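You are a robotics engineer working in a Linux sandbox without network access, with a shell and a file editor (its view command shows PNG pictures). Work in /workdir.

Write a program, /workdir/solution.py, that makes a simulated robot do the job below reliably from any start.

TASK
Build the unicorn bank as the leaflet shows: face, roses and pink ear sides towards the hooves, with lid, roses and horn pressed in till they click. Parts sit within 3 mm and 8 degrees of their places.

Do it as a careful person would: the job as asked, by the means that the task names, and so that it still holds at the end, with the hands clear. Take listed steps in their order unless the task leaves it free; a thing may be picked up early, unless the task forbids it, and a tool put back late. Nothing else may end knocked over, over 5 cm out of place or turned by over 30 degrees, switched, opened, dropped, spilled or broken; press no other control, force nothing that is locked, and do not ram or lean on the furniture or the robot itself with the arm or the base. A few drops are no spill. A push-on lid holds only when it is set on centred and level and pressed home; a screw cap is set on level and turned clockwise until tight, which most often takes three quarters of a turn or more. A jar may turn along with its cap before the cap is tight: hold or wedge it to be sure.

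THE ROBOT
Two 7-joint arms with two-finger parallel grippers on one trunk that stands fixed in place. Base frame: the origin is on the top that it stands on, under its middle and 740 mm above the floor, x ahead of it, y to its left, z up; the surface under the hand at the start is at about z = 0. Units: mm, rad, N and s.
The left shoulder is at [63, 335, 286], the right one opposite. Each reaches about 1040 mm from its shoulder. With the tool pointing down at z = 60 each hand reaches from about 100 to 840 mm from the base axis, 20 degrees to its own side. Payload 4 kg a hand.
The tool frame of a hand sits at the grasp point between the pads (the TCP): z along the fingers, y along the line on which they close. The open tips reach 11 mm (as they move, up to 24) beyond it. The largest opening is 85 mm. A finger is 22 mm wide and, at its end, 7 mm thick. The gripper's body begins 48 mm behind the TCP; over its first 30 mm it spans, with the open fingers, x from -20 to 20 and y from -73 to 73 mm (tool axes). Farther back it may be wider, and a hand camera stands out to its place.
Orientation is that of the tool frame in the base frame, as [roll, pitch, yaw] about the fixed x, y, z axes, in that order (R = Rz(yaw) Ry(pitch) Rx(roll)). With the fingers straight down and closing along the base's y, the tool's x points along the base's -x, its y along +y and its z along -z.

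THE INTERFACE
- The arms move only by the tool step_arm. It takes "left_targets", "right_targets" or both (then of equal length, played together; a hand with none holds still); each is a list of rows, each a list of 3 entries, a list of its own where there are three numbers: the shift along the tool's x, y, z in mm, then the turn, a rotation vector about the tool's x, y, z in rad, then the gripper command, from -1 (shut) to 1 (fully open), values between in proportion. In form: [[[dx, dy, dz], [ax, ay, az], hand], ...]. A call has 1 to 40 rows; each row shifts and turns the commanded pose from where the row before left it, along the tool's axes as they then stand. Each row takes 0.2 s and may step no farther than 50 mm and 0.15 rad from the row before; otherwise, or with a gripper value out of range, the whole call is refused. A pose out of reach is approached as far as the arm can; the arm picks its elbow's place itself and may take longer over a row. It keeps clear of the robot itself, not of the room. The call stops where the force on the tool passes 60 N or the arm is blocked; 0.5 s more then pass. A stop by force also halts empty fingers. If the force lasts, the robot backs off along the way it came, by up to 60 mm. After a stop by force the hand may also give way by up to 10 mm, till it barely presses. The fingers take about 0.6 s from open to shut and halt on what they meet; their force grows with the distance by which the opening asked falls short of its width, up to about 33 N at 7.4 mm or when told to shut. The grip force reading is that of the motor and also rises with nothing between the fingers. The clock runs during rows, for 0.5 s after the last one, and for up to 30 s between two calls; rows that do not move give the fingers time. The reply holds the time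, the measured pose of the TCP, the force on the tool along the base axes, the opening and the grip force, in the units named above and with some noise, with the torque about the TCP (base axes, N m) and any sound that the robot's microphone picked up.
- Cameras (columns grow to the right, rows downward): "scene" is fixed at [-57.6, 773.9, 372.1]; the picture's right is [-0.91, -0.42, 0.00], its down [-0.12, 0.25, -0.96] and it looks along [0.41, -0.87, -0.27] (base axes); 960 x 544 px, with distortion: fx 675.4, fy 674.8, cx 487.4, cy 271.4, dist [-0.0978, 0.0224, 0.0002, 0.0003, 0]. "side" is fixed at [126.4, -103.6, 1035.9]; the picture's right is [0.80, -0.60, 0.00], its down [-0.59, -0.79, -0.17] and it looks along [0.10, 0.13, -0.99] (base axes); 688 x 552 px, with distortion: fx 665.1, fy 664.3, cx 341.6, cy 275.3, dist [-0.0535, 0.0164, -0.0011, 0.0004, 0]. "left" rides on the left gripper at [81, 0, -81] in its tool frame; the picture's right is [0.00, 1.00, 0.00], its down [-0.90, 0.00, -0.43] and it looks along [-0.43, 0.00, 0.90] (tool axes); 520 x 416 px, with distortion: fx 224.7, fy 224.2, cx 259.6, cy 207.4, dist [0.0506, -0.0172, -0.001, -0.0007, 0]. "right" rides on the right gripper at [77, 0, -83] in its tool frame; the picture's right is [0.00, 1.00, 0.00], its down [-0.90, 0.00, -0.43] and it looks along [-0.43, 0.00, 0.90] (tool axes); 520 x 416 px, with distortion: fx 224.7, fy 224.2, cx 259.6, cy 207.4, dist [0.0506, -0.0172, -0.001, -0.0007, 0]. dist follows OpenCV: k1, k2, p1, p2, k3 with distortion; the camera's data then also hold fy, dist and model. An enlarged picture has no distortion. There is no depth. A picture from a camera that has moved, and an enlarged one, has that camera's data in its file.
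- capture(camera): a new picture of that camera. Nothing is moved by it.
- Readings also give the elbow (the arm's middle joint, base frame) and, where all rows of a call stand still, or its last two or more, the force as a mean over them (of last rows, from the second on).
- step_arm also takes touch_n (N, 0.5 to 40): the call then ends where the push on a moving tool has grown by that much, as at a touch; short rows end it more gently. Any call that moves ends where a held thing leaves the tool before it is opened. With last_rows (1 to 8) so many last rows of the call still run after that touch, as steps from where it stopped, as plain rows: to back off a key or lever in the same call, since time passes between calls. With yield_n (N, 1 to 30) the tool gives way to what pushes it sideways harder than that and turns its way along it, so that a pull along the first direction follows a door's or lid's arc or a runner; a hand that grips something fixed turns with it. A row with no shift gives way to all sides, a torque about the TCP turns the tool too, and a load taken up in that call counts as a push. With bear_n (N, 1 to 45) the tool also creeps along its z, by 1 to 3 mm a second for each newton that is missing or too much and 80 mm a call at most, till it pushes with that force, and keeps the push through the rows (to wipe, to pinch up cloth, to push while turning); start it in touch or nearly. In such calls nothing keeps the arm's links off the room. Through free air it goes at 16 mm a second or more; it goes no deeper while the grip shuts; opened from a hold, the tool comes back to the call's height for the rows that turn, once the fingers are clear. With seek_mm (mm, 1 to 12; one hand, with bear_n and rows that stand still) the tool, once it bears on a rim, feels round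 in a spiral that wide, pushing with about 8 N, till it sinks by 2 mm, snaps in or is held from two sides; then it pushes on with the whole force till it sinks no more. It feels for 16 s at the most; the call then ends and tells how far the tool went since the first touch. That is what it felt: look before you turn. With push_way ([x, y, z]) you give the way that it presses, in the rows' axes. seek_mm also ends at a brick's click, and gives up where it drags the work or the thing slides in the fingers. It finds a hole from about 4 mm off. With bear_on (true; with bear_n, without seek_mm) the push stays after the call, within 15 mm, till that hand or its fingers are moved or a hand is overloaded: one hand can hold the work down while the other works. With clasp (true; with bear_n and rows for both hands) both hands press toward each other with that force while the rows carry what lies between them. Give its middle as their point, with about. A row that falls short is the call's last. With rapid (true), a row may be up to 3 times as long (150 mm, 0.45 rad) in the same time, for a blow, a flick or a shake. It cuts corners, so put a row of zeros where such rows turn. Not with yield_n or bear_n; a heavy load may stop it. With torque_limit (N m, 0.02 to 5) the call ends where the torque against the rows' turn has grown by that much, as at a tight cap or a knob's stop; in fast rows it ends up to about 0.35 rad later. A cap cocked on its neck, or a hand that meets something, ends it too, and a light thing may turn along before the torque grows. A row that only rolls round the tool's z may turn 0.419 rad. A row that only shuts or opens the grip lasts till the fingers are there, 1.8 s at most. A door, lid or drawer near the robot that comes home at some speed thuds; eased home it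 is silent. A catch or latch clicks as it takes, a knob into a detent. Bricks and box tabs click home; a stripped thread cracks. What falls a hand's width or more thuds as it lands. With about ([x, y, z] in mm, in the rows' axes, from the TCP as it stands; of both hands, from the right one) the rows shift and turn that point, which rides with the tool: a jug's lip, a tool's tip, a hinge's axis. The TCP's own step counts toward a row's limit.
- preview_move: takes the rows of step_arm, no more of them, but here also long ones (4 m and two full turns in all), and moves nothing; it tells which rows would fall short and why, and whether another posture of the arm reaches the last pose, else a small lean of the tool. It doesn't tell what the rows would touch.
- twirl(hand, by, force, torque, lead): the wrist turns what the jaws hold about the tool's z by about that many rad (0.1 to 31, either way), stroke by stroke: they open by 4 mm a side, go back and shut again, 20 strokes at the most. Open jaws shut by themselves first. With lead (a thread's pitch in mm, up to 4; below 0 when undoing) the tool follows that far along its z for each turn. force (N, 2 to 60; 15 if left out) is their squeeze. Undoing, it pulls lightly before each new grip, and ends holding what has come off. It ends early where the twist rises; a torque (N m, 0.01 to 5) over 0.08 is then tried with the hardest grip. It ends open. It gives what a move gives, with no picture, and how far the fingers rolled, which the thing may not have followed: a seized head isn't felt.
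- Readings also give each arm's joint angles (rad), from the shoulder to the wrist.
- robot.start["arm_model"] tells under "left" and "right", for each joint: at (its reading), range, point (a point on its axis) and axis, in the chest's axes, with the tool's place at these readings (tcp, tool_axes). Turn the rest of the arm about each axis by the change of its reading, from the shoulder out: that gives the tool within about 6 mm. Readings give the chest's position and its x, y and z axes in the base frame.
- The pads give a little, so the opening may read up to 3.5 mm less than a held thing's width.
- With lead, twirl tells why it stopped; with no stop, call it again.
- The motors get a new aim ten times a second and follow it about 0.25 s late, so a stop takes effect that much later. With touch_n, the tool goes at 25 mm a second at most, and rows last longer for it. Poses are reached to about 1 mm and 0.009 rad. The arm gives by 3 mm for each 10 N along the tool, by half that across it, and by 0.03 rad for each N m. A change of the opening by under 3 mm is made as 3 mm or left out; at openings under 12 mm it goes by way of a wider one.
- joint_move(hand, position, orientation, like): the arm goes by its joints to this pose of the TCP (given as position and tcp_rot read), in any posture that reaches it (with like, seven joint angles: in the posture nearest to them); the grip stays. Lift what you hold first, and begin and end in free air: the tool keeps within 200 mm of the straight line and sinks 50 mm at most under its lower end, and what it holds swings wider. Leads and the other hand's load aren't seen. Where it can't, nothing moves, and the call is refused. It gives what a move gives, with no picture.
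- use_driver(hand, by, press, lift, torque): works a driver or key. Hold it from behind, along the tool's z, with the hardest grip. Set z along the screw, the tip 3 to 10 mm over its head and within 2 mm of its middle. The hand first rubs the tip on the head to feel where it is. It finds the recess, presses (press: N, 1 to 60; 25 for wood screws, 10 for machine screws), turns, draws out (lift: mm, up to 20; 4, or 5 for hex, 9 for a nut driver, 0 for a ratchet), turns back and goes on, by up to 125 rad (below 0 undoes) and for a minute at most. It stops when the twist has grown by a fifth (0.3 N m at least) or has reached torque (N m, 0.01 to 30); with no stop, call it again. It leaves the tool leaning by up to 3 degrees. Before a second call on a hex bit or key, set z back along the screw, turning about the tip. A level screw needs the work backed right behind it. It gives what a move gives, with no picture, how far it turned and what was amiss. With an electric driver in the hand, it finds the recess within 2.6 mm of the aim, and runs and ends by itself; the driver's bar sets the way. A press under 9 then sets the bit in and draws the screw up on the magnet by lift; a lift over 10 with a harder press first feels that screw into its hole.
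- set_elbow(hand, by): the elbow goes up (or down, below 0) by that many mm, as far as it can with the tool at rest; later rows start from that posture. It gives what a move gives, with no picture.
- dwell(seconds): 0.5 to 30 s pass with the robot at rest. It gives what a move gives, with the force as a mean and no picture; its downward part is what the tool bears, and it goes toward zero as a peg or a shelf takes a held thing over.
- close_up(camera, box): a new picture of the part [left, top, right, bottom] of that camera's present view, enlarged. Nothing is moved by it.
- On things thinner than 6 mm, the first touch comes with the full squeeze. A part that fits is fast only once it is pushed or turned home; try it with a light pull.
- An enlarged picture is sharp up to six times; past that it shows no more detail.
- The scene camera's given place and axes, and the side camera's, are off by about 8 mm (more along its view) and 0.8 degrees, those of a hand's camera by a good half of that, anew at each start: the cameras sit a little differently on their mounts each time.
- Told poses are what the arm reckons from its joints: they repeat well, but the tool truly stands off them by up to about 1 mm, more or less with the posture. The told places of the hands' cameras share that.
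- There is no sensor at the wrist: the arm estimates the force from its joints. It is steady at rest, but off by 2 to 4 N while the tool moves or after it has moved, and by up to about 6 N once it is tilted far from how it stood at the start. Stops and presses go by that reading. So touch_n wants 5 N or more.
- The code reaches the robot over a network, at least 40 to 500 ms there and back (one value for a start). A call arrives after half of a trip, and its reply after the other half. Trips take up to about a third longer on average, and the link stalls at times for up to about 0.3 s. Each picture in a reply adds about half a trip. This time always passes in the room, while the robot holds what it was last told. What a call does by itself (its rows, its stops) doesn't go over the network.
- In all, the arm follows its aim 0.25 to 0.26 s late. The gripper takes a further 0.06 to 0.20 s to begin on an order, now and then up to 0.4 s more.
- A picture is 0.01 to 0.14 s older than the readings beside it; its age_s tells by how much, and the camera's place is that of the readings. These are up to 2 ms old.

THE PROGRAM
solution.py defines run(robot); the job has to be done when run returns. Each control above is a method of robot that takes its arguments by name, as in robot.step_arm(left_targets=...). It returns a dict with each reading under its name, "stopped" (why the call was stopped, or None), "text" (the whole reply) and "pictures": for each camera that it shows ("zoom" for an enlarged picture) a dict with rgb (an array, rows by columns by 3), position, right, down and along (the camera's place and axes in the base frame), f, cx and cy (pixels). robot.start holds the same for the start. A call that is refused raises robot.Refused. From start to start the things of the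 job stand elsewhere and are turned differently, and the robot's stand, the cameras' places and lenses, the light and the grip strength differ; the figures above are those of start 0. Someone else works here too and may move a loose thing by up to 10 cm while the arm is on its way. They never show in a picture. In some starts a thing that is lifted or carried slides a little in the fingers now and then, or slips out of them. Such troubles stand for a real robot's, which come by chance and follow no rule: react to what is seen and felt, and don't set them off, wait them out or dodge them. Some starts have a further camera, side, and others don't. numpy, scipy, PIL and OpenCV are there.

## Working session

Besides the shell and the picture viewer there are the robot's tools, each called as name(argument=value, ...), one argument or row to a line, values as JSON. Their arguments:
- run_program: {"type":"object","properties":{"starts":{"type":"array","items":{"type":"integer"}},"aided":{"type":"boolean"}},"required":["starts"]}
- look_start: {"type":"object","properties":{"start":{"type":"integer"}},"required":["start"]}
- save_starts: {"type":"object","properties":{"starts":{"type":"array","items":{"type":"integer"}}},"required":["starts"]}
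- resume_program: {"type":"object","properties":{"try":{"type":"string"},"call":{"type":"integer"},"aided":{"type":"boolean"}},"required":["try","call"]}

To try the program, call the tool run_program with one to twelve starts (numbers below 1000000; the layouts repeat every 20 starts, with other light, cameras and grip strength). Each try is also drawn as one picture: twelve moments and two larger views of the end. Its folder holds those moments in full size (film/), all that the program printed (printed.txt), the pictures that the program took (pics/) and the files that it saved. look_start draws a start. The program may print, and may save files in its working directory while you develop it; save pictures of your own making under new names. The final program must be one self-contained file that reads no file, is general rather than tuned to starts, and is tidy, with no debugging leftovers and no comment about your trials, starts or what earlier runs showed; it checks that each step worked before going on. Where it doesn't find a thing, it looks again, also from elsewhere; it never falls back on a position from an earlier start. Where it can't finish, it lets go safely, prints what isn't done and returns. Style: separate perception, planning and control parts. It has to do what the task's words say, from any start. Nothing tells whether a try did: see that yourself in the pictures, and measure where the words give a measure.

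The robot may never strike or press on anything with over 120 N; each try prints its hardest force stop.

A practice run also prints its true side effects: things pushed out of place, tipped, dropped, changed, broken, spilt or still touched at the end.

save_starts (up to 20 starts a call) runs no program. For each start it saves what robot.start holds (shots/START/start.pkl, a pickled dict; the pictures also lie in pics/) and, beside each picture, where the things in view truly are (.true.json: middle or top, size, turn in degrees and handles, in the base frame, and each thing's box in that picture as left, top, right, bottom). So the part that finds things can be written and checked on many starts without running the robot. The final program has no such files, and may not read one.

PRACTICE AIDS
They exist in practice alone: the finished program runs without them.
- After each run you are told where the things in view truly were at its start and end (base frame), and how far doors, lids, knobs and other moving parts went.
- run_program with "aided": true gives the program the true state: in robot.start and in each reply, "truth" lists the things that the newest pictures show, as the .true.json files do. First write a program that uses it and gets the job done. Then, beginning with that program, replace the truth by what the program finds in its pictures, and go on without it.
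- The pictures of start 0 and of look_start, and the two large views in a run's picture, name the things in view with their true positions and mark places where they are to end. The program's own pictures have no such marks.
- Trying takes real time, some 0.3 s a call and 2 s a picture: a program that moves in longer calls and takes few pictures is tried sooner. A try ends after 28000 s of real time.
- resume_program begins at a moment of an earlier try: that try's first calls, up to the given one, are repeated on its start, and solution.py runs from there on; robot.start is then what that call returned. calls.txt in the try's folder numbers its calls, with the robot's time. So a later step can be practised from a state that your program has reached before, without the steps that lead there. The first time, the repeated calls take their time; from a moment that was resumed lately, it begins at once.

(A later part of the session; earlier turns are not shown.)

```bash
cd /workdir && wc -l src/* && cat src/a_geometry.py src/b_vision.py
```

```text
   248 src/a_geometry.py
   266 src/b_vision.py
   486 src/c_finders.py
   261 src/d_arm.py
   145 src/e_routes.py
   223 src/f_grasps.py
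   182 src/g_control.py
   513 src/h_job.py
  2324 total
"""Builds the unicorn bank: sleeve, lid, three roses, two ears and the horn.

The file has five parts: geometry and the parts' dimensions, perception (pictures to
poses), planning (poses to grasps and routes), control (routes to robot calls) and the
job itself.  Lengths are in mm, angles in rad, poses are 4 x 4 matrices in the base frame.
"""
import contextlib
import copy
import heapq
import itertools
from collections import namedtuple

import cv2
import numpy as np
from numpy.linalg import inv as inverse
from scipy.linalg import block_diag
from scipy.optimize import least_squares
from scipy.spatial.transform import Rotation

# ======================================================================================
# Geometry
# ======================================================================================

X, Y, Z = np.eye(3)
DOWN = np.diag([-1.0, 1.0, -1.0])       # fingers down, camera towards the robot
DEG = np.pi / 180


class Trouble(Exception):
    """A step did not work out; the message tells what was seen or felt."""


class Lost(Trouble):
    """A thing is not where it was last seen."""


class OutOfReach(Trouble):
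    """A hand can't do what was asked of it."""


def norm(v):
    return np.linalg.norm(v, axis=-1)


def unit(v):
    v = np.asarray(v, float)
    return v / np.maximum(norm(v), 1e-12)[..., None]


def wrap(angle):
    return (angle + np.pi) % (2 * np.pi) - np.pi


def turn(vector):
    """The rotation matrix of a rotation vector."""
    return cv2.Rodrigues(np.array(vector, float))[0]


def turn_vector(rotation):
    return Rotation.from_matrix(rotation).as_rotvec()


def swing(a, b):
    """The rotation vector of the least turn that takes direction a to direction b."""
    axis = np.cross(a, b)
    angle = np.arctan2(norm(axis), np.dot(a, b))
    if norm(axis) < 1e-9:
        axis = np.cross(a, X if abs(a[0]) < 0.9 else Y)
    return unit(axis) * angle


def angle_between(a, b):
    return np.arccos(np.clip(np.sum(unit(a) * unit(b), axis=-1), -1, 1))


def heading(angle):
    return np.array([np.cos(angle), np.sin(angle), 0.0])


def frame(rotation=None, place=(0, 0, 0)):
    pose = np.eye(4)
    if rotation is not None:
        pose[:3, :3] = rotation
    pose[:3, 3] = place
    return pose


def level_frame(place, yaw):
    return frame(turn(Z * yaw), place)


def axis_frame(place, axis):
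    """A pose whose z runs along the given axis."""
    return frame(turn(swing(Z, unit(axis))), place)


def yaw_of(pose):
    return np.arctan2(pose[1, 0] - pose[0, 1], pose[0, 0] + pose[1, 1])


def apply(pose, points):
    return np.asarray(points, float) @ pose[:3, :3].T + pose[:3, 3]


def shifted(pose, shift):
    return frame(pose[:3, :3], pose[:3, 3] + shift)


def nudged(pose, change):
    """The pose shifted by change[:3] and turned about its own origin by change[3:]."""
    return frame(turn(change[3:]) @ pose[:3, :3], pose[:3, 3] + change[:3])


def raised(poses, height):
    poses = np.array(poses)
    poses[..., 2, 3] += height
    return poses


def levelled(pose):
    return level_frame(pose[:3, 3], yaw_of(pose))


def spun_like(pose, model):
    """The pose turned about its own z so that it comes nearest to another."""
    return pose @ level_frame((0, 0, 0), yaw_of(inverse(pose) @ model))


def difference(a, b):
    """The change that nudges pose a into pose b."""
    return np.r_[b[:3, 3] - a[:3, 3], turn_vector(b[:3, :3] @ a[:3, :3].T)]


def distance(a, b):
    return norm(a[:3, 3] - b[:3, 3])


def circle(radius, centre=(0, 0, 0), count=36):
    angles = np.linspace(0, 2 * np.pi, count, endpoint=False)
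    return np.c_[np.cos(angles), np.sin(angles), np.zeros(count)] * radius + centre


def rectangle(centre, width, depth):
    corners = np.array([[-1, -1, 0], [1, -1, 0], [1, 1, 0], [-1, 1, 0]])
    return corners * [width / 2, depth / 2, 0] + centre


def grid(*axes):
    return np.array(list(itertools.product(*axes)), float)


# ======================================================================================
# Dimensions.  Every part's z points up when it is built in, and its -y to the hooves.
# ======================================================================================

# Cup: origin in the middle of its foot.
CUP_HEIGHT, CUP_OUTER, CUP_FOOT, FOOT_HEIGHT = 90.0, 45.4, 53.9, 4.0
HOOVES, HOOF_RADIUS, HOOF_HEIGHT = np.array([[-25, -57.5, 0], [25, -57.5, 0]]), 12.5, 9.0

# Sleeve: origin in the middle of its upper rim.
SLEEVE_HEIGHT, SLEEVE_OUTER, SLEEVE_INNER = 85.0, 48.9, 46.4
SLEEVE_SEAT = 89.0                      # height of its rim on the cup
CHEEK_ANGLE, CHEEK_DEPTH = 35 * DEG, 57.0

# Lid: origin in the middle of its upper face.
LID_RADIUS, LID_DEPTH, LID_SEAT = 49.0, 13.4, 94.2
HOLE_RADIUS, SLOT_SIZE, COIN_SLOT_SIZE = 2.85, (11.5, 4.5), (28.0, 3.5)
COIN_SLOT = np.array([0, 36.5, 0])
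MANE_FOOT, MANE_SIZE = np.array([0, 21.5, 0]), np.array([8.0, 23.0, 24.6])

# Where the leaflet puts each part on the lid, in the leaflet's order.
ROSE_HOLES = {"blue": (-25.5, -22.5, 0), "pink": (0, -34, 0), "yellow": (25.5, -22.5, 0)}
EAR_SLOTS = {"left ear": (-29.1, 9, 0), "right ear": (29.1, 9, 0)}
HORN_HOLE = {"horn": (0, -4, 0)}
SEATS = {name: np.array(place, float)
         for name, place in {**ROSE_HOLES, **EAR_SLOTS, **HORN_HOLE}.items()}


def kind_of(name):
    return "rose" if name in ROSE_HOLES else "ear" if name in EAR_SLOTS else name


def is_turned(name):
    return kind_of(name) in ("rose", "horn")


# For each kind of part: the height of its middle, and the radius of a ball round it.
EXTENTS = {"cup": (45, 95), "sleeve": (-35, 75), "lid": (0, 62), "rose": (3, 24), "ear": (14, 34),
           "horn": (22, 44)}


def middle_of(name, pose):
    return apply(pose, EXTENTS[kind_of(name)][0] * Z)


# Roses and horn: origin where the peg meets the body.  Profiles are (height, radius).
PEG_LENGTH = 11.0
PEG = [(-11, 1.85), (-10, 2.8), (0, 2.8)]
ROSE_DISC = [(0, 9.5), (5.5, 9.5)]
ROSE_PETALS = [(5.5, 6.8), (13.5, 9.5), (16, 5.0)]
HORN_BODY = [(0, 10.5), (12.5, 10.5), (59.5, 0.8)]

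# Ear: origin where the tab meets the body.  Outlines are (half width, height).
EAR_THICKNESS, EAR_TAB = 4.0, (10.8, 12.0)
EAR_OUTLINE = [(10.1, 0), (12.3, 10.7), (10.15, 22.6), (5.0, 33), (0, 39.5)]
EAR_PINK = [(0.633 * width, 4.7 + 0.73 * height) for width, height in EAR_OUTLINE]

# Parts boards: origin in the middle, on the table.  One of them carries the racks.
BOARD_SIZE, BOARD_TOP, RACK_TOP = 200.0, 9.0, 21.0
RACK_HOLES = np.array([(-60, -50, 0), (-15, -50, 0), (30, -50, 0), (60, 40, 0)]) + Z * RACK_TOP
EAR_STANDS = {"left ear": np.array([-55, 40, 21.0]), "right ear": np.array([0, 40, 21.0])}
RACK_BLOCKS = [((118, 28), (-15, -50, 0)), ((28, 28), (60, 40, 0)),
               ((30, 17), (0, 40, 0)), ((30, 17), (-55, 40, 0))]

# Leaflet: origin in the middle of its lower edge, y away from the reader.
LEAFLET_WIDTH, LEAFLET_LENGTH, LEAFLET_SLOPE = 420.0, 297.0, 63 * DEG

# Gripper, in its tool frame.
MAX_OPENING, PAD_WIDTH, PAD_LENGTH, PAD_THICKNESS = 85.0, 22.0, 38.0, 7.0


def fingertip(opening):
    """How far the tips reach beyond the TCP at this opening."""
    return 24.0 - 13.0 * (opening / MAX_OPENING) ** 2


def finger_boxes(opening):
    """The fingers and the palm, as (low corner, high corner) in the tool frame."""
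    tip, gap = fingertip(opening), opening / 2
    one_side = [((-11, gap, tip - PAD_LENGTH), (11, gap + PAD_THICKNESS, tip)),
                ((-7.5, gap + 5, tip - PAD_LENGTH), (7.5, gap + 13, tip - 7)),
                ((-15, gap, tip - 60), (15, gap + 30, tip - PAD_LENGTH))]
    boxes = [np.array(box, float) for box in one_side]
    boxes += [np.sort(box * [1, -1, 1], axis=0) for box in boxes]
    return boxes + [np.array([(-19.0, -66, -100), (19, 66, -48)])]


def solid_of(profile, count=36):
    """Points on the rings of a turned profile."""
    return np.vstack([circle(radius, (0, 0, height), count) for height, radius in profile])


def mirrored(outline, y):
    """The closed loop of a symmetric flat outline, in the plane at that y."""
    half = np.array([(width, y, height) for width, height in outline], float)
    return np.vstack([half, half[-2::-1] * [-1, 1, 1]])


# ======================================================================================
# Perception: pictures, and fitting a part's outline to their edges
# ======================================================================================

class Camera:
    """A hand camera: where it rides on the tool, its lens and its colour cast."""

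    def __init__(self, picture, tool):
        u, _, vt = np.linalg.svd(np.column_stack([picture[k] for k in ("right", "down", "along")]))
        self.mount = inverse(tool) @ frame(u @ vt, picture["position"])
        self.calibrated = False
        self.lens = picture
        self.size = np.array(picture["rgb"].shape[1::-1])
        colours = picture["rgb"].reshape(-1, 3).astype(np.float32) + 1
        grey = colours[(colours.min(1) > 50) & (colours.min(1) > 0.72 * colours.max(1))]
        cast = np.median(grey / grey.mean(1, keepdims=True), axis=0) if len(grey) else 1
        self.gain = np.float32(1 / cast)

    def box(self, tool, points):
        """The part of the camera's view that holds these points."""
        local = apply(inverse(tool @ self.mount), points)
        flat = local[:, :2] / np.maximum(local[:, 2:], 1)
        r2 = np.minimum((flat ** 2).sum(1, keepdims=True), 2.0)
        k1, k2 = self.lens["dist"][:2]
        pixels = flat * (1 + k1 * r2 + k2 * r2 ** 2) * self.lens["f"]
        pixels += [self.lens["cx"], self.lens["cy"]]
        middle = (pixels.min(0) + pixels.max(0)) / 2
        half = np.clip(max(np.ptp(pixels, axis=0) / self.size), 1 / 6, 1) * self.size / 2
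        middle = np.clip(middle, half, self.size - half)
        return [int(round(v)) for v in np.r_[middle - half, middle + half]]


def hidden(eye, points, pose, boxes):
    """Which points lie behind one of some boxes, given in the frame of that pose."""
    eye = apply(inverse(pose), eye)
    way = (apply(inverse(pose), points) - eye)[..., None, :]
    way = np.where(np.abs(way) < 1e-9, 1e-9, way)
    boxes = np.array(boxes)
    a, b = (boxes[:, 0] - eye) / way, (boxes[:, 1] - eye) / way
    enter, leave = np.minimum(a, b).max(-1), np.maximum(a, b).min(-1)
    return ((enter < leave) & (enter < 1) & (leave > 0)).any(-1)


class View:
    """An enlarged, undistorted picture, taken at a tool pose, and the boxes that may block it."""

    def __init__(self, picture, camera, tool, blockers):
        self.rgb = cv2.GaussianBlur(picture["rgb"].astype(np.float32) * camera.gain, (0, 0), 0.6)
        self.grey = self.rgb.mean(2)
        self.focal = float(picture["f"])
        self.centre = np.array([picture["cx"], picture["cy"]], float)
        self.size = np.array(self.grey.shape[::-1])
        self.camera, self.tool = camera, tool
        self.blockers = self.in_sight(blockers, 0.5)

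    def in_sight(self, blockers, margin):
        kept = [(pose, [box + [[-margin], [margin]] for box in boxes if self.may_show(pose, box)])
                for pose, boxes in blockers]
        return [(pose, boxes) for pose, boxes in kept if boxes]

    def past(self, blockers, margin):
        """The same view, with more things that block it."""
        view = copy.copy(self)
        view.blockers = self.blockers + self.in_sight(blockers, margin)
        return view

    @property
    def pose(self):
        return self.tool @ self.camera.mount

    @property
    def eye(self):
        return self.pose[:3, 3]

    def project(self, points):
        local = apply(inverse(self.pose), points)
        return local[..., :2] / np.maximum(local[..., 2:], 1) * self.focal + self.centre

    def scale(self, point):
        """Pixels per mm at that point."""
        return self.focal / max(apply(inverse(self.pose), point)[2], 1)

    def rays(self, pixels):
        flat = (np.asarray(pixels, float) - self.centre) / self.focal
        return np.concatenate([flat, np.ones_like(flat[..., :1])], -1) @ self.pose[:3, :3].T

    def on_plane(self, pixels, point, normal=Z):
        rays = self.rays(pixels)
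        reach = np.dot(point - self.eye, normal) / np.minimum(rays @ normal, -0.05)
        return self.eye + rays * reach[..., None]

    def at_height(self, pixels, height):
        return self.on_plane(pixels, Z * height)

    def holds(self, pixels, border=2):
        return np.all((pixels > border) & (pixels < self.size - 1 - border), axis=-1)

    def sample(self, pixels, image=None):
        pixels = np.ascontiguousarray(pixels, np.float32)
        return cv2.remap(self.rgb if image is None else image, pixels, None, cv2.INTER_LINEAR,
                         borderMode=cv2.BORDER_REPLICATE)

    def may_show(self, pose, box):
        pixels = self.project(apply(pose, grid(*np.transpose(box))))
        return np.all((pixels.max(0) > 0) & (pixels.min(0) < self.size))

    def sees(self, points):
        """Which points lie in the picture and are not hidden."""
        seen = self.holds(self.project(points))
        for pose, boxes in self.blockers:
            seen[seen] = ~hidden(self.eye, points[seen], pose, boxes)
        return seen


def tint(rgb, colour):
    """How clearly each pixel has that colour: above 1 it counts as that colour."""
    red, green, blue = np.moveaxis(rgb, -1, 0)
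    total = red + green + blue + 25
    if colour == "blue":
        return np.minimum((blue - red) / 0.20, (green - red + 0.06 * total) / 0.08) / total
    if colour == "pink":
        return np.minimum((0.5 * (red + blue) - green) / 0.085, (red - blue) / 0.02) / total
    if colour == "wood":
        warm = (red - blue) / total
        return np.minimum(warm / 0.07, (0.075 - (0.5 * (red + blue) - green) / total) / 0.04)
    return np.minimum((red - blue) / 0.37, (green - blue) / 0.2) / (red + blue + 16)  # also gold


Contour = namedtuple("Contour", "points normals kind")
Contour.__doc__ = """Points of a part's outline in its own frame, their outward normals in a
picture, and what lies inside: 'dark', 'light', 'any' or a colour."""


def contour(view, pose, loop, kind, spacing=1.0, inward=False):
    """Spread points along a closed loop of the part."""
    corners = view.project(apply(pose, loop))
    sides, flat = np.roll(loop, -1, 0) - loop, np.roll(corners, -1, 0) - corners
    counts = np.maximum(1, (norm(sides) / spacing).astype(int))
    side = np.repeat(np.arange(len(loop)), counts)
    share = (np.arange(len(side)) - np.repeat(np.cumsum(counts) - counts, counts) + 0.5)
    points = loop[side] + sides[side] * (share / counts[side])[:, None]
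    winding = np.sign(np.sum(corners[:, 0] * flat[:, 1] - corners[:, 1] * flat[:, 0]))
    normals = unit(flat[:, ::-1] * [1, -1])[side] * winding * (-1 if inward else 1)
    return Contour(points, normals, kind)


def only(outline, keep):
    return Contour(outline.points[keep], outline.normals[keep], outline.kind)


def silhouette(view, pose, solid, kind, spacing=1.0):
    """The outline of a convex solid that is given by points."""
    pixels = view.project(apply(pose, solid)).astype(np.float32)
    return contour(view, pose, solid[cv2.convexHull(pixels, returnPoints=False)[:, 0]],
                   kind, spacing)


def covered(view, pose, points, solid, margin=0.0):
    """Which points of the part fall within the picture of a convex solid of it."""
    hull = cv2.convexHull(view.project(apply(pose, solid)).astype(np.float32))[:, 0]
    sides = np.roll(hull, -1, 0) - hull
    outward = unit(sides[:, ::-1] * [1, -1])
    beyond = view.project(apply(pose, points)) @ outward.T - np.sum(hull * outward, 1)
    return beyond.max(1) < margin * view.scale(pose[:3, 3])


def squeezed(pose, way, share):
    """The pose of a soft part that is pressed to a share of its width along some way."""
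    return frame((np.eye(3) + (share - 1) * np.outer(way, way)) @ pose[:3, :3], pose[:3, 3])


def find_edges(view, pixels, outline, reach):
    """The offset (px) of the best edge along each normal, and whether there is one."""
    offsets = np.arange(-reach - 3, reach + 3.01, 0.5)
    colours = view.sample(pixels[:, None] + offsets[:, None] * outline.normals[:, None])
    slope = (colours[:, 2:] - colours[:, :-2])[:, 3:-3]
    inside, outside = colours[:, :-8], colours[:, 8:]
    level = np.maximum(inside.mean(2), outside.mean(2)) + 20
    if outline.kind in ("dark", "light"):
        strength = slope.mean(2) * (1 if outline.kind == "dark" else -1)
    else:
        strength = norm(slope) / np.sqrt(3)
    weight = 1 - 0.4 * np.minimum(np.abs(offsets[4:-4]) / reach, 1) ** 2
    if outline.kind == "wood":
        weight = weight * (tint(inside, "wood") > 0.8)
    elif outline.kind not in ("dark", "light", "any"):
        within, without = tint(inside, outline.kind), tint(outside, outline.kind)
        weight = weight * ((within > 0.8) & (without < np.maximum(1.0, 0.6 * within)))
    middle = strength[:, 1:-1]
    peak = (middle >= strength[:, :-2]) & (middle >= strength[:, 2:])
    rating = middle * peak * np.broadcast_to(weight, strength.shape)[:, 1:-1]
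    best, row = rating.argmax(1) + 1, np.arange(len(pixels))
    before, at, after = (strength[row, best + k] for k in (-1, 0, 1))
    fraction = 0.5 * (before - after) / np.minimum(before - 2 * at + after, -1e-6)
    found = rating[row, best - 1] > 0.018 * level[row, best]
    return offsets[4:-4][best] + 0.5 * np.clip(fraction, -1, 1), found


Fit = namedtuple("Fit", "pose support")
Fit.__doc__ = "A part's pose, and the share of its visible outline that lies on edges."

FREE = np.array([20, 20, 20, 0.3, 0.3, 0.3])            # how far a fit may stray
STANDING = np.array([20, 20, 0.02, 1e-4, 1e-4, 0.3])
SLIDING = np.array([3, 3, 0.02, 1e-4, 1e-4, 0.01])
LEVEL = np.array([20, 20, 20, 1e-3, 1e-3, 0.3])


def match_outline(model, pose, views, reach, way):
    """For every visible outline point: its distance to an edge (px), and how that changes as
    the part shifts, turns, and spreads along some way."""
    misses, slopes, scales, count, total = [], [], [], 0, 0
    for view in views:
        scale = view.scale(pose[:3, 3])
        for outline in model(view, pose):
            total += len(outline.points)
            outline = only(outline, view.sees(apply(pose, outline.points)))
            if not len(outline.points):
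                continue
            points = apply(pose, outline.points)
            pixels = view.project(points)
            offset, found = find_edges(view, pixels, outline, max(1.5, round(reach * scale)))
            count += len(points)
            axes = view.pose[:3, :3]
            flat = (pixels - view.centre) / view.focal
            normal = np.c_[outline.normals, -np.sum(outline.normals * flat, 1)] @ axes.T
            normal *= view.focal / np.maximum((points - view.eye) @ axes[:, 2], 1)[:, None]
            arms = points - pose[:3, 3]
            slopes.append(np.c_[normal, np.cross(arms, normal), (arms @ way) * (normal @ way)][found])
            misses.append(offset[found])
            scales.append(np.full(found.sum(), scale))
    if not count:
        return np.zeros(0), np.zeros((0, 7)), np.zeros(0), 0
    return (np.concatenate(misses), np.vstack(slopes), np.concatenate(scales),
            max(count, total / 2, 30))


def fit_outline(model, guess, views, reaches=(2, 1, 0.6, 0.6), freedom=FREE, axes=np.eye(3),
                squeeze=None):
    """Move a part's model until its outline lies on the pictures' edges.

    Edges are sought within each reach in turn.  The freedom counts along the given axes;
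    along their y, a soft part is thought to be pressed to the share given as squeeze.
    """
    pose, share, way = guess, squeeze or 1.0, axes[:, 1]
    basis = block_diag(axes, axes, 1)
    stiffness = basis @ np.diag(np.r_[freedom, 0.02 if squeeze else 1e-6] ** -2.0) @ basis.T
    for reach in reaches:
        misses, slopes, scales, count = match_outline(model, squeezed(pose, way, share), views,
                                                      reach, way)
        if len(misses) < 12:
            return Fit(pose, 0.0)
        strayed, change = np.r_[difference(guess, pose), share - (squeeze or 1)], np.zeros(7)
        for tolerance in (0.6, 0.35, 0.2, 0.2):
            spread = np.maximum(0.4, tolerance * reach * scales)
            weights = 1 / (spread ** 2 + (misses - slopes @ change) ** 2) ** 2 * spread ** 2
            change = np.linalg.solve((slopes.T * weights) @ slopes + stiffness,
                                     slopes.T @ (weights * misses) - stiffness @ strayed)
        pose, share = nudged(pose, change[:6]), share * (1 + change[6])
    close = np.abs(misses - slopes @ change) < np.maximum(0.8, 0.2 * scales)
    return Fit(pose, close.sum() / count)


def best_fit(fits):
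    return max(fits, key=lambda fit: fit.support, default=Fit(np.eye(4), 0.0))
```

```bash
cd /workdir && cat src/c_finders.py
```

```text
# ======================================================================================
# Perception: the parts' outlines, and finding each part
# ======================================================================================

Blob = namedtuple("Blob", "pixel place area mask")


def blobs(view, mask, height, least, most):
    """The patches of a mask whose area, seen at that height, lies in a range (mm2)."""
    count, labels, stats, centres = cv2.connectedComponentsWithStats(mask.astype(np.uint8))
    found = []
    for index in range(1, count):
        place = view.at_height(centres[index], height)
        ray = view.rays(centres[index])
        area = stats[index, cv2.CC_STAT_AREA] / view.scale(place) ** 2 / norm(ray)
        if least <= area <= most:
            found.append(Blob(centres[index], place, area, labels == index))
    return found


def disc_kernel(diameter):
    size = max(3, int(diameter) | 1)
    return cv2.getStructuringElement(cv2.MORPH_ELLIPSE, (size, size))


def unblocked(view, mask, height):
    """The part of a mask through which the view reaches down to that height."""
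    mask = mask.astype(np.uint8)
    mask[rows, columns] = view.sees(view.at_height(np.c_[columns, rows], height))
    return mask


def colour_mask(view, colour, gap, height):
    """The pixels of a colour that may belong to a thing at that height; gaps (mm) are closed."""
    scale = view.scale(view.at_height(view.size / 2, height))
    return cv2.morphologyEx(unblocked(view, tint(view.rgb, colour) > 1, height), cv2.MORPH_CLOSE,
                            disc_kernel(min(gap * scale, 41)))


# ---- cup -----------------------------------------------------------------------------

HOOF_SOLIDS = [solid_of([(0, HOOF_RADIUS), (HOOF_HEIGHT, HOOF_RADIUS)]) + hoof for hoof in HOOVES]
FOOT_SOLID = solid_of([(0, CUP_FOOT), (FOOT_HEIGHT, CUP_FOOT)], 96)


def foot_outline(view, pose):
    foot = silhouette(view, pose, FOOT_SOLID, "light", 3)
    foot = only(foot, ~np.any([covered(view, pose, foot.points, hoof, 2) for hoof in HOOF_SOLIDS],
                              axis=0))
    return [foot] + [silhouette(view, pose, hoof, "pink", 2) for hoof in HOOF_SOLIDS]


def cup_outline(view, pose):
    rim = solid_of([(CUP_HEIGHT - 2, CUP_OUTER), (CUP_HEIGHT, CUP_OUTER)], 96)
    return foot_outline(view, pose) + [silhouette(view, pose, rim, "any", 3)]


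def sleeved_outline(view, pose):
    """The cup with the sleeve on it: what shows of its foot, and the sleeve's rim."""
    wall = SLEEVE_SOLID + SLEEVE_SEAT * Z
    rim = circle(SLEEVE_OUTER, SLEEVE_SEAT * Z, 120)
    return [only(part, ~covered(view, pose, part.points, wall, 2))
            for part in foot_outline(view, pose)] + [contour(view, pose, rim, "any", 3)]


def hoof_pairs(view):
    """Cup poses that would explain two pink patches as its hooves."""
    patches = blobs(view, colour_mask(view, "pink", 3, 0), HOOF_HEIGHT / 2, 200, 900)
    for a, b in itertools.permutations(patches, 2):
        if abs(norm(b.place - a.place) - norm(HOOVES[1] - HOOVES[0])) < 7:
            along = b.place - a.place
            pose = level_frame((a.place + b.place) * [0.5, 0.5, 0], np.arctan2(along[1], along[0]))
            yield pose @ frame(place=-HOOVES.mean(0))


def find_cup(view, model):
    loose = STANDING if view.camera.calibrated else STANDING + [0, 0, 5, 0.01, 0.01, 0]
    return best_fit(fit_outline(model, guess, [view], (6, 4, 2, 1, 1), loose)
                    for guess in hoof_pairs(view))


# ---- sleeve --------------------------------------------------------------------------

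SLEEVE_SOLID = solid_of([(-SLEEVE_HEIGHT, SLEEVE_OUTER), (0, SLEEVE_OUTER)], 120)
CLEAR_LEAD = 0.6


def rim_outline(view, pose):
    return [contour(view, pose, circle(SLEEVE_OUTER, count=120), "light", 3),
            contour(view, pose, circle(SLEEVE_INNER, count=120), "light", 3, inward=True)]


def sleeve_outline(view, pose):
    wall = silhouette(view, pose, SLEEVE_SOLID, "any", 4)
    return rim_outline(view, pose) + [only(wall, wall.points[:, 2] < -1)]


def find_sleeve(view, cup):
    """Look for the sleeve's bright rim as a ring in the plane where it stands."""
    height, step = SLEEVE_HEIGHT + 6, 1.5
    corners = view.at_height(grid((0, view.size[0]), (0, view.size[1])), height)[:, :2]
    low = np.maximum(corners.min(0), view.eye[:2] - 450)
    high = np.minimum(corners.max(0), view.eye[:2] + 450)
    xs, ys = np.meshgrid(*(np.arange(a, b, step) for a, b in zip(low, high)))
    plane = np.dstack([xs, ys, np.full_like(xs, height)])
    pixels = view.project(plane)
    white = view.sample(pixels, view.rgb.min(2))
    ridge = cv2.morphologyEx(white, cv2.MORPH_TOPHAT, disc_kernel(7 / step)) / (white + 20)
    ridge = np.minimum(ridge, 0.12) * view.holds(pixels)
    span = np.arange(-38, 39) * step
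    radius = np.hypot(*np.meshgrid(span, span)) - (SLEEVE_OUTER + SLEEVE_INNER) / 2
    ring = np.exp(-(radius / 2.5) ** 2) - 0.3 * np.exp(-(radius / 8) ** 2)
    votes = cv2.filter2D(ridge.astype(np.float32), -1, ring, borderType=cv2.BORDER_CONSTANT)
    if cup is not None:
        votes[norm(plane[..., :2] - cup[:2, 3]) < 60] = 0
    fits = []
    for _ in range(3):
        place = plane.reshape(-1, 3)[votes.argmax()]
        votes[norm(plane - place) < 15] = 0
        freedom = np.array([10, 10, 3, 0.05, 0.05, 1e-3])
        fits.append(fit_outline(rim_outline, frame(place=place), [view],
                                (6, 5, 4, 3, 2, 1, 1), freedom))
    return best_fit(fits)


def find_face(views, pose, within=np.pi):
    """Turn the sleeve's pose, by so much at most, till -y runs between the pink cheeks.

    Returns it with the lead that it has over other turns, or with None if no cheek shows.
    """
    angles = np.arange(360) * DEG
    around = np.c_[np.sin(angles), -np.cos(angles), np.zeros(360)]
    wall = around * SLEEVE_OUTER - Z * (CHEEK_DEPTH + np.linspace(-2.5, 2.5, 5))[:, None, None]
    wall, outward = apply(pose, wall), around @ pose[:3, :3].T
    pink, weight = np.zeros(360), np.zeros(360)
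    for view in views:
        facing = np.sum(unit(view.eye - wall[2]) * outward, 1)
        facing = facing * (facing > 0.1) * view.sees(wall[2])
        pink += facing * (tint(view.sample(view.project(wall)), "pink") > 0.8).mean(0)
        weight += facing
    evidence = np.where(weight > 0, 2 * pink / np.maximum(weight, 1e-9) - 1, 0)
    cheek = np.exp(-(wrap(angles[:, None] - angles) / (7 * DEG)) ** 2)
    cheek = cheek @ evidence / cheek[0].sum()
    offset = int(round(CHEEK_ANGLE / DEG))
    pair = np.array([np.roll(cheek, offset), np.roll(cheek, -offset)])
    scores = (pair + 2 * np.maximum(pair, 0)).sum(0) - 9 * (np.abs(wrap(angles)) > within)
    best = scores.argmax()
    lead = scores[best] - scores[np.abs(wrap(angles - angles[best])) > 6 * DEG].max()
    return pose @ level_frame((0, 0, 0), angles[best]), lead if pair[:, best].max() > 0.2 else None


# ---- lid -----------------------------------------------------------------------------

MANE_BOX = MANE_FOOT + MANE_SIZE * [(-0.5, -0.5, 0), (0.5, 0.5, 1)] + [[-1], [1]]


def part_box(name):
    """A box round a part that stands in the lid, in the lid's frame."""
    half, height = ((13, 3), 42) if name in EAR_SLOTS else \
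        ((11, 11), 18 if name in ROSE_HOLES else 60)
    return SEATS[name] + [(-half[0], -half[1], -1), (*half, height)]


def lid_model(filled=()):
    """The outline of the lid when the named parts already stand in it."""
    loops = [circle(HOLE_RADIUS, SEATS[name], 24) for name in (*ROSE_HOLES, *HORN_HOLE)]
    loops += [rectangle(SEATS[name], *SLOT_SIZE) for name in EAR_SLOTS]
    loops.append(rectangle(COIN_SLOT, *COIN_SLOT_SIZE))
    boxes = [MANE_BOX] + [part_box(name) for name in filled]

    def outline(view, pose):
        parts = [contour(view, pose, loop, "dark") for loop in loops]
        parts.append(contour(view, pose, circle(LID_RADIUS, count=96), "light", 3))
        return [only(part, ~hidden(view.eye, apply(pose, part.points), pose, boxes))
                for part in parts]
    return outline


def find_lid(view, plane):
    """Look for the pattern of the lid's holes, on about the x-y plane of the given pose."""
    white = view.rgb.min(2)
    scale = view.scale(view.on_plane(view.size / 2, plane[:3, 3], plane[:3, 2]))
    face = cv2.morphologyEx(view.grey, cv2.MORPH_CLOSE, disc_kernel(9 * scale))
    plain = cv2.morphologyEx(white, cv2.MORPH_CLOSE, disc_kernel(9 * scale)) > 0.75 * face
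    count, _, stats, centres = cv2.connectedComponentsWithStats(
        ((view.grey < 0.68 * face) & plain).astype(np.uint8))
    areas = stats[1:, cv2.CC_STAT_AREA] / scale ** 2
    pixels = centres[1:][(areas > 7) & (areas < 90)][:150]
    if len(pixels) < 5:
        return best_fit([])
    spots = apply(inverse(plane), view.on_plane(pixels, plane[:3, 3], plane[:3, 2])) @ [1, 1j, 0]
    seats = np.array(list(SEATS.values()))
    pattern, guesses = seats @ [1, 1j, 0], []
    for i, j in itertools.combinations(range(len(pattern)), 2):
        ratio = (spots[None] - spots[:, None]) / (pattern[j] - pattern[i])
        a, b = np.nonzero(np.abs(np.abs(ratio) - 1) < 0.14)
        expected = spots[a, None] + ratio[a, b, None] * (pattern - pattern[i])
        gaps = np.abs(expected[..., None] - spots)
        costs = np.minimum(gaps.min(2), 3.5).sum(1)
        guesses += [(costs[k], ratio[a[k], b[k]], expected[k], gaps[k]) for k in costs.argsort()[:2]]
    fits, tried = [], []
    for _, ratio, expected, gaps in sorted(guesses, key=lambda guess: guess[0]):
        matched = gaps.min(1) < 3.5
        if matched.sum() < 5 or any(np.abs(expected - old).max() < 8 for old in tried):
            continue
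        tried.append(expected)
        origin = expected[0] - ratio * pattern[0]
        guess = plane @ level_frame((origin.real, origin.imag, 0), np.angle(ratio))
        seen = pixels[gaps.argmin(1)[matched]]
        change = least_squares(lambda x: np.r_[
            (view.project(apply(nudged(guess, x), seats[matched])) - seen).ravel(), x[3:5] * 4],
            np.zeros(6), x_scale=FREE).x
        fits.append(fit_outline(lid_model(), nudged(guess, change), [view], (2, 1.5, 1, 0.6)))
        if len(fits) == 4 or fits[-1].support > 0.7:
            break
    return best_fit(fits)


def calibrate(camera, sightings, height):
    """Correct a camera's mount so that (view, lid's pose in it) pairs agree.

    The lid's height may be known.  Returns its pose, or None where the pairs do not agree.
    """
    scatter = np.array([0.3, 0.3, 0.35, 0.002, 0.002, 0.001])

    def misfit(x):
        correction, lid = nudged(np.eye(4), x[:6]), nudged(sightings[0][1], x[6:])
        errors = [difference(lid, view.pose @ correction @ inverse(view.pose) @ seen) / scatter
                  for view, seen in sightings]
        return np.concatenate(errors + [x[:6] / [4, 4, 5, 0.008, 0.008, 0.008],
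                                        [(lid[2, 3] - height) / 0.4 if height else 0]])

    solution = least_squares(misfit, np.zeros(12), x_scale=np.r_[FREE, FREE]).x
    if np.abs(misfit(solution)).max() > 4:
        return None
    camera.mount, camera.calibrated = camera.mount @ nudged(np.eye(4), solution[:6]), True
    return nudged(sightings[0][1], solution[6:])


# ---- roses and horn ------------------------------------------------------------------

def peg_outlines(view, pose, colour, body, rims, cover):
    """The outline of a coloured, turned body on a wooden peg; cover hides a part of it."""
    eye, peg_solid = apply(inverse(pose), view.eye), solid_of(PEG, 24)
    peg = silhouette(view, pose, peg_solid, "wood", 0.7)
    peg = only(peg, peg.points[:, 2] < -0.7)
    outer = silhouette(view, pose, body, colour, 0.7)
    if eye[2] < 0:
        outer = only(outer, ~covered(view, pose, outer.points, peg_solid, 0.7))
    else:
        peg = only(peg, ~covered(view, pose, peg.points, body, 0.7))
    if cover is not None:
        outer = only(outer, ~covered(view, pose, outer.points, cover, 1.0))
        peg = peg if eye[2] < 0 else only(peg, ~covered(view, pose, peg.points, cover, 1.0))
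    outlines, rise = [outer, peg], unit(eye)[2]
    for (height, radius), (least, most) in rims:
        if least < rise < most:
            rim = contour(view, pose, circle(radius, Z * height, 48), "any", 1.2)
            outlines.append(only(rim, rim.points[:, :2] @ unit(eye[:2]) > 0.35 * radius))
    return outlines


DISC_SOLID, PETAL_SOLID, HORN_SOLID = (solid_of(profile, 48)
                                       for profile in (ROSE_DISC, ROSE_PETALS, HORN_BODY))


def peg_model(name):
    if name == "horn":
        return lambda view, pose: peg_outlines(view, pose, "yellow", HORN_SOLID,
                                               [(HORN_BODY[0], (-0.95, -0.1))], None)
    rims = [(ROSE_DISC[0], (-0.95, -0.1)), (ROSE_DISC[1], (-0.3, 0.45))]
    return lambda view, pose: peg_outlines(view, pose, name, DISC_SOLID, rims, PETAL_SOLID)


def overlap(view, pose, solids, mask):
    """How well a mask agrees with the picture of some convex solids (1 at best)."""
    drawn = np.zeros(mask.shape, np.uint8)
    for solid in solids:
        hull = cv2.convexHull(view.project(apply(pose, solid)).astype(np.float32))
        cv2.fillConvexPoly(drawn, np.rint(hull).astype(np.int32), 1)
    return (mask & (drawn > 0)).sum() / max((mask | (drawn > 0)).sum(), 1)


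def long_axis(view, blob):
    """The blob's length, and its direction from its broad end to its narrow one."""
    points = view.at_height(np.argwhere(blob.mask)[:, ::-1], blob.place[2])
    points -= points.mean(0)
    way = np.linalg.eigh(points.T @ points)[1][:, -1]
    along = points @ way
    return np.ptp(along), way * np.sign(np.mean(along ** 3))


def peg_colour(name):
    return ("yellow", 6) if name in ("yellow", "horn") else (name, 1.5)


def peg_blobs(view, name, floor):
    """The patches that have the colour and size of that rose or of the horn, on some floor."""
    mask = colour_mask(view, *peg_colour(name), floor + 4)
    found = blobs(view, mask, floor + 14, *((350, 1600) if name == "horn" else (150, 620)))
    return [blob for blob in found if (long_axis(view, blob)[0] > 38) == (name == "horn")]


def fit_peg_part(view, name, blob):
    """The pose of the rose or horn that best explains a patch of its colour."""
    if name == "horn":
        way = long_axis(view, blob)[1]
        axes = [turn(Z * yaw) @ way + Z * rise for yaw in (-0.1, 0, 0.1) for rise in (-0.2, 0.15)]
        solids, middle = [HORN_SOLID], 21.0
    else:
        axes = [heading(yaw * DEG) + Z * rise for rise, step in ((0.05, 15), (1, 30))
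                for yaw in range(0, 360, step)] + [Z, -Z]
        solids, middle = [DISC_SOLID, PETAL_SOLID], 7.5
    model, freedom = peg_model(name), np.array([4, 4, 4, 0.1, 0.1, 0.1])
    fits = [Fit(axis_frame(blob.place - middle * unit(axis), axis), 0) for axis in axes]
    for reaches, kept in (((2.5, 1.8, 1.2), 6), ((2, 1.2, 0.8, 0.6), 1)):
        fits = [fit_outline(model, fit.pose, [view], reaches, freedom) for fit in fits]
        fits.sort(key=lambda fit: -fit.support * overlap(view, fit.pose, solids, blob.mask) ** 2)
        fits = fits[:kept]
    return fits[0]


def colour_share(view, name, pose):
    """How much of a rose or the horn at that pose shows in its colour."""
    points = apply(pose, solid_of([(3, 6), (8, 6), (13, 4)] if name != "horn" else
                                  [(16, 6), (26, 4), (36, 2), (46, 1)], 12))
    colours = view.sample(view.project(points)[None])[0][view.sees(points)]
    return np.sum(tint(colours, peg_colour(name)[0]) > 0.8) / max(len(colours), 12)


# ---- ears ----------------------------------------------------------------------------

EAR_SOLID = np.vstack([mirrored(EAR_OUTLINE, side * EAR_THICKNESS / 2) for side in (-1, 1)])
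TAB_SOLID = grid(np.array([-0.5, 0.5]) * EAR_TAB[0], np.array([-0.5, 0.5]) * EAR_THICKNESS,
                 (-EAR_TAB[1], 0))


def ear_model(lowest):
    """The outline of an ear that is hidden below that height of its own."""
    def outline(view, pose):
        parts = [silhouette(view, pose, EAR_SOLID, "any"), silhouette(view, pose, TAB_SOLID, "any")]
        parts = [only(part, ~covered(view, pose, part.points, other, 0.7))
                 for part, other in zip(parts, (TAB_SOLID, EAR_SOLID))]
        if unit(apply(inverse(pose), view.eye))[1] < -0.15:
            parts.append(contour(view, pose, mirrored(EAR_PINK, -EAR_THICKNESS / 2), "pink"))
        return [only(part, part.points[:, 2] > lowest) for part in parts]
    return outline


def find_standing_ear(view, guess):
    """Look for an ear near a guess at which its pink side shows."""
    middle = apply(guess, (0, -EAR_THICKNESS / 2, 16.5))
    mask = colour_mask(view, "pink", 1, middle[2])
    rays = [view.rays(blob.pixel) for blob in blobs(view, mask, middle[2], 60, 600)]
    normal = guess[:3, 1]
    shifts = [view.eye + ray * ((middle - view.eye) @ normal) / (ray @ normal) - middle
              for ray in rays]
    return best_fit(fit_outline(ear_model(1), shifted(guess, shift), [view], (2.5, 1.5, 1, 0.6))
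                    for shift in shifts + [np.zeros(3)] if norm(shift) < 12)


# ---- parts in the fingers, and in their places -----------------------------------------

def model_of(name, held=False):
    if name in EAR_SLOTS:
        return ear_model(-EAR_TAB[1] - 1 if held else 1)
    return sleeve_outline if name == "sleeve" else lid_model() if name == "lid" else peg_model(name)


def fit_held(view, name, guess, opening):
    """Fit a part that may have slid in the fingers, and that they may press out of shape.

    A rose or the horn does not show how far off it is, since its width gives way.
    """
    model, closing = model_of(name, True), view.tool[:3, 1]
    squeeze = {"lid": opening / MANE_SIZE[0], "rose": 0.93, "horn": 0.91}.get(kind_of(name))
    outward = np.cross(guess[:3, 2], closing) if is_turned(name) else guess[:3, 3] - view.eye
    across = unit(np.cross(closing, outward))
    axes = np.column_stack([across, closing, np.cross(across, closing)])
    freedom = FREE * [1, 1, 0.004 if is_turned(name) else 1, 1, 1, 1]
    pads = view.tool @ frame(place=15 * Z)
    fit = Fit(guess, 0.0)
    for slide, tilt in grid((0, -3, 3, -6, 6), (0, -0.2, 0.2)):
        if fit.support < 0.75:
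            start = shifted(pads @ frame(turn(Y * tilt)) @ inverse(pads) @ guess, slide * across)
            fit = best_fit([fit, fit_outline(model, start, [view], (3, 2, 1.5, 1, 0.6, 0.6),
                                             freedom, axes, squeeze)])
    pose = fit.pose if name == "lid" else spun_like(fit.pose, guess)
    if name == "sleeve":
        faced, lead = find_face([view], pose, 25 * DEG)
        if lead and lead > CLEAR_LEAD:
            pose = faced
    return Fit(pose, fit.support)


def seen_in_seat(view, name, seat):
    """The pose at which a part shows in its seat, or None if it doesn't sit there."""
    if is_turned(name):
        return seat if colour_share(view, name, seat) > 0.7 else None
    if name == "sleeve":
        fit = fit_outline(rim_outline, seat, [view], (3, 2, 1, 0.6), LEVEL)
    else:
        fit = find_lid(view, seat) if name == "lid" else find_standing_ear(view, seat)
    error = difference(seat, fit.pose)
    sits = fit.support > 0.4 and norm(error[:3]) < 2.8 and norm(error[3:]) < 7 * DEG
    return fit.pose if sits else None


# ---- boards and leaflet --------------------------------------------------------------

MAP_STEP = 3.0
MAP = np.dstack([*np.meshgrid(np.arange(-150, 850, MAP_STEP), np.arange(-600, 750, MAP_STEP),
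                              indexing="ij"), np.zeros((334, 450))])


def map_of(view, height):
    """A view's colours on a map of the table at that height, and where it has any."""
    points = MAP + Z * height
    return view.sample(view.project(points)), view.sees(points)


def best_box(evidence, size, yaws):
    """The level pose of the box that holds the most evidence on the map, and its mean."""
    best = (-np.inf, None)
    for yaw in yaws:
        warp = cv2.getRotationMatrix2D(np.array(evidence.shape[::-1]) / 2, -yaw / DEG, 1)
        turned = cv2.warpAffine(evidence.astype(np.float32), warp, evidence.shape[::-1])
        means = cv2.blur(turned, tuple(int(side / MAP_STEP) | 1 for side in size[::-1]),
                         borderType=cv2.BORDER_CONSTANT)
        _, mean, _, spot = cv2.minMaxLoc(means)
        column, row = cv2.invertAffineTransform(warp) @ [*spot, 1]
        if mean > best[0]:
            best = mean, level_frame(MAP[0, 0] + MAP_STEP * np.array([row, column, 0]), yaw)
    return best[::-1]


def board_outline(view, pose):
    solid = np.vstack([rectangle(Z * height, BOARD_SIZE, BOARD_SIZE) for height in (0, BOARD_TOP)])
    return [silhouette(view, pose, solid, "wood", 5)]


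def hole_contrast(views, board):
    """How dark the places are where this board would have its rack holes."""
    contrasts = []
    for view in views:
        near = apply(board, RACK_HOLES[:, None] + grid(range(-8, 9, 2), range(-8, 9, 2), (0,)))
        grey = view.sample(view.project(near), view.grey)
        seen = view.sees(near).all(1) & (np.median(tint(view.sample(view.project(near)), "wood"),
                                                   axis=1) > 1)
        contrasts.append(seen * (1 - grey.min(1) / np.median(grey, axis=1)))
    return np.median(np.max(contrasts, axis=0))


def find_boards(views):
    """The poses of the plain board and of the one with the racks, by name."""
    wood, bare = np.zeros((2, *MAP.shape[:2]), bool)
    for view in views:
        colours, seen = map_of(view, BOARD_TOP)
        wood |= seen & (tint(colours, "wood") > 1.2)
        bare |= seen & (np.ptp(colours, axis=2) < 0.2 * colours.max(2))
    evidence, boards = np.where(wood, 1.0, -0.4 * bare), []
    for _ in range(2):
        guess, mean = best_box(evidence, (BOARD_SIZE, BOARD_SIZE), np.arange(-45, 45, 3) * DEG)
        if mean > 0.25:
            boards.append(fit_outline(board_outline, guess, views, (12, 8, 5, 3), STANDING).pose)
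            evidence[np.abs(apply(inverse(guess), MAP)).max(2) < BOARD_SIZE / 2 + 10] = -1
    turned = [(board @ level_frame((0, 0, 0), quarter * np.pi / 2), index)
              for index, board in enumerate(boards) for quarter in range(4)]
    contrasts = [hole_contrast(views, board) for board, _ in turned]
    if max(contrasts, default=0) < 0.2:
        return {}
    rack, index = turned[np.argmax(contrasts)]
    return {"rack": rack, **{"board": board for board in boards[:index] + boards[index + 1:]}}


def find_leaflet(views):
    """The pose of the leaflet's lower edge: a long step from the table to white, or None."""
    edge = np.zeros(MAP.shape[:2], bool)
    for view in views:
        colours, seen = map_of(view, 0)
        near, far = np.roll(colours, 2, 0), np.roll(colours, -1, 0)
        edge |= (np.roll(seen, 2, 0) & np.roll(seen, -1, 0) & (far.min(2) > 1.15 * near.max(2))
                 & (near.min(2) > 30) & (MAP[..., 0] < 660))
    pose, mean = best_box(edge, (6, LEAFLET_WIDTH), np.arange(-30, 30.5) * DEG)
    return pose @ level_frame((0, 0, 0), -np.pi / 2) if mean > 0.4 else None
```

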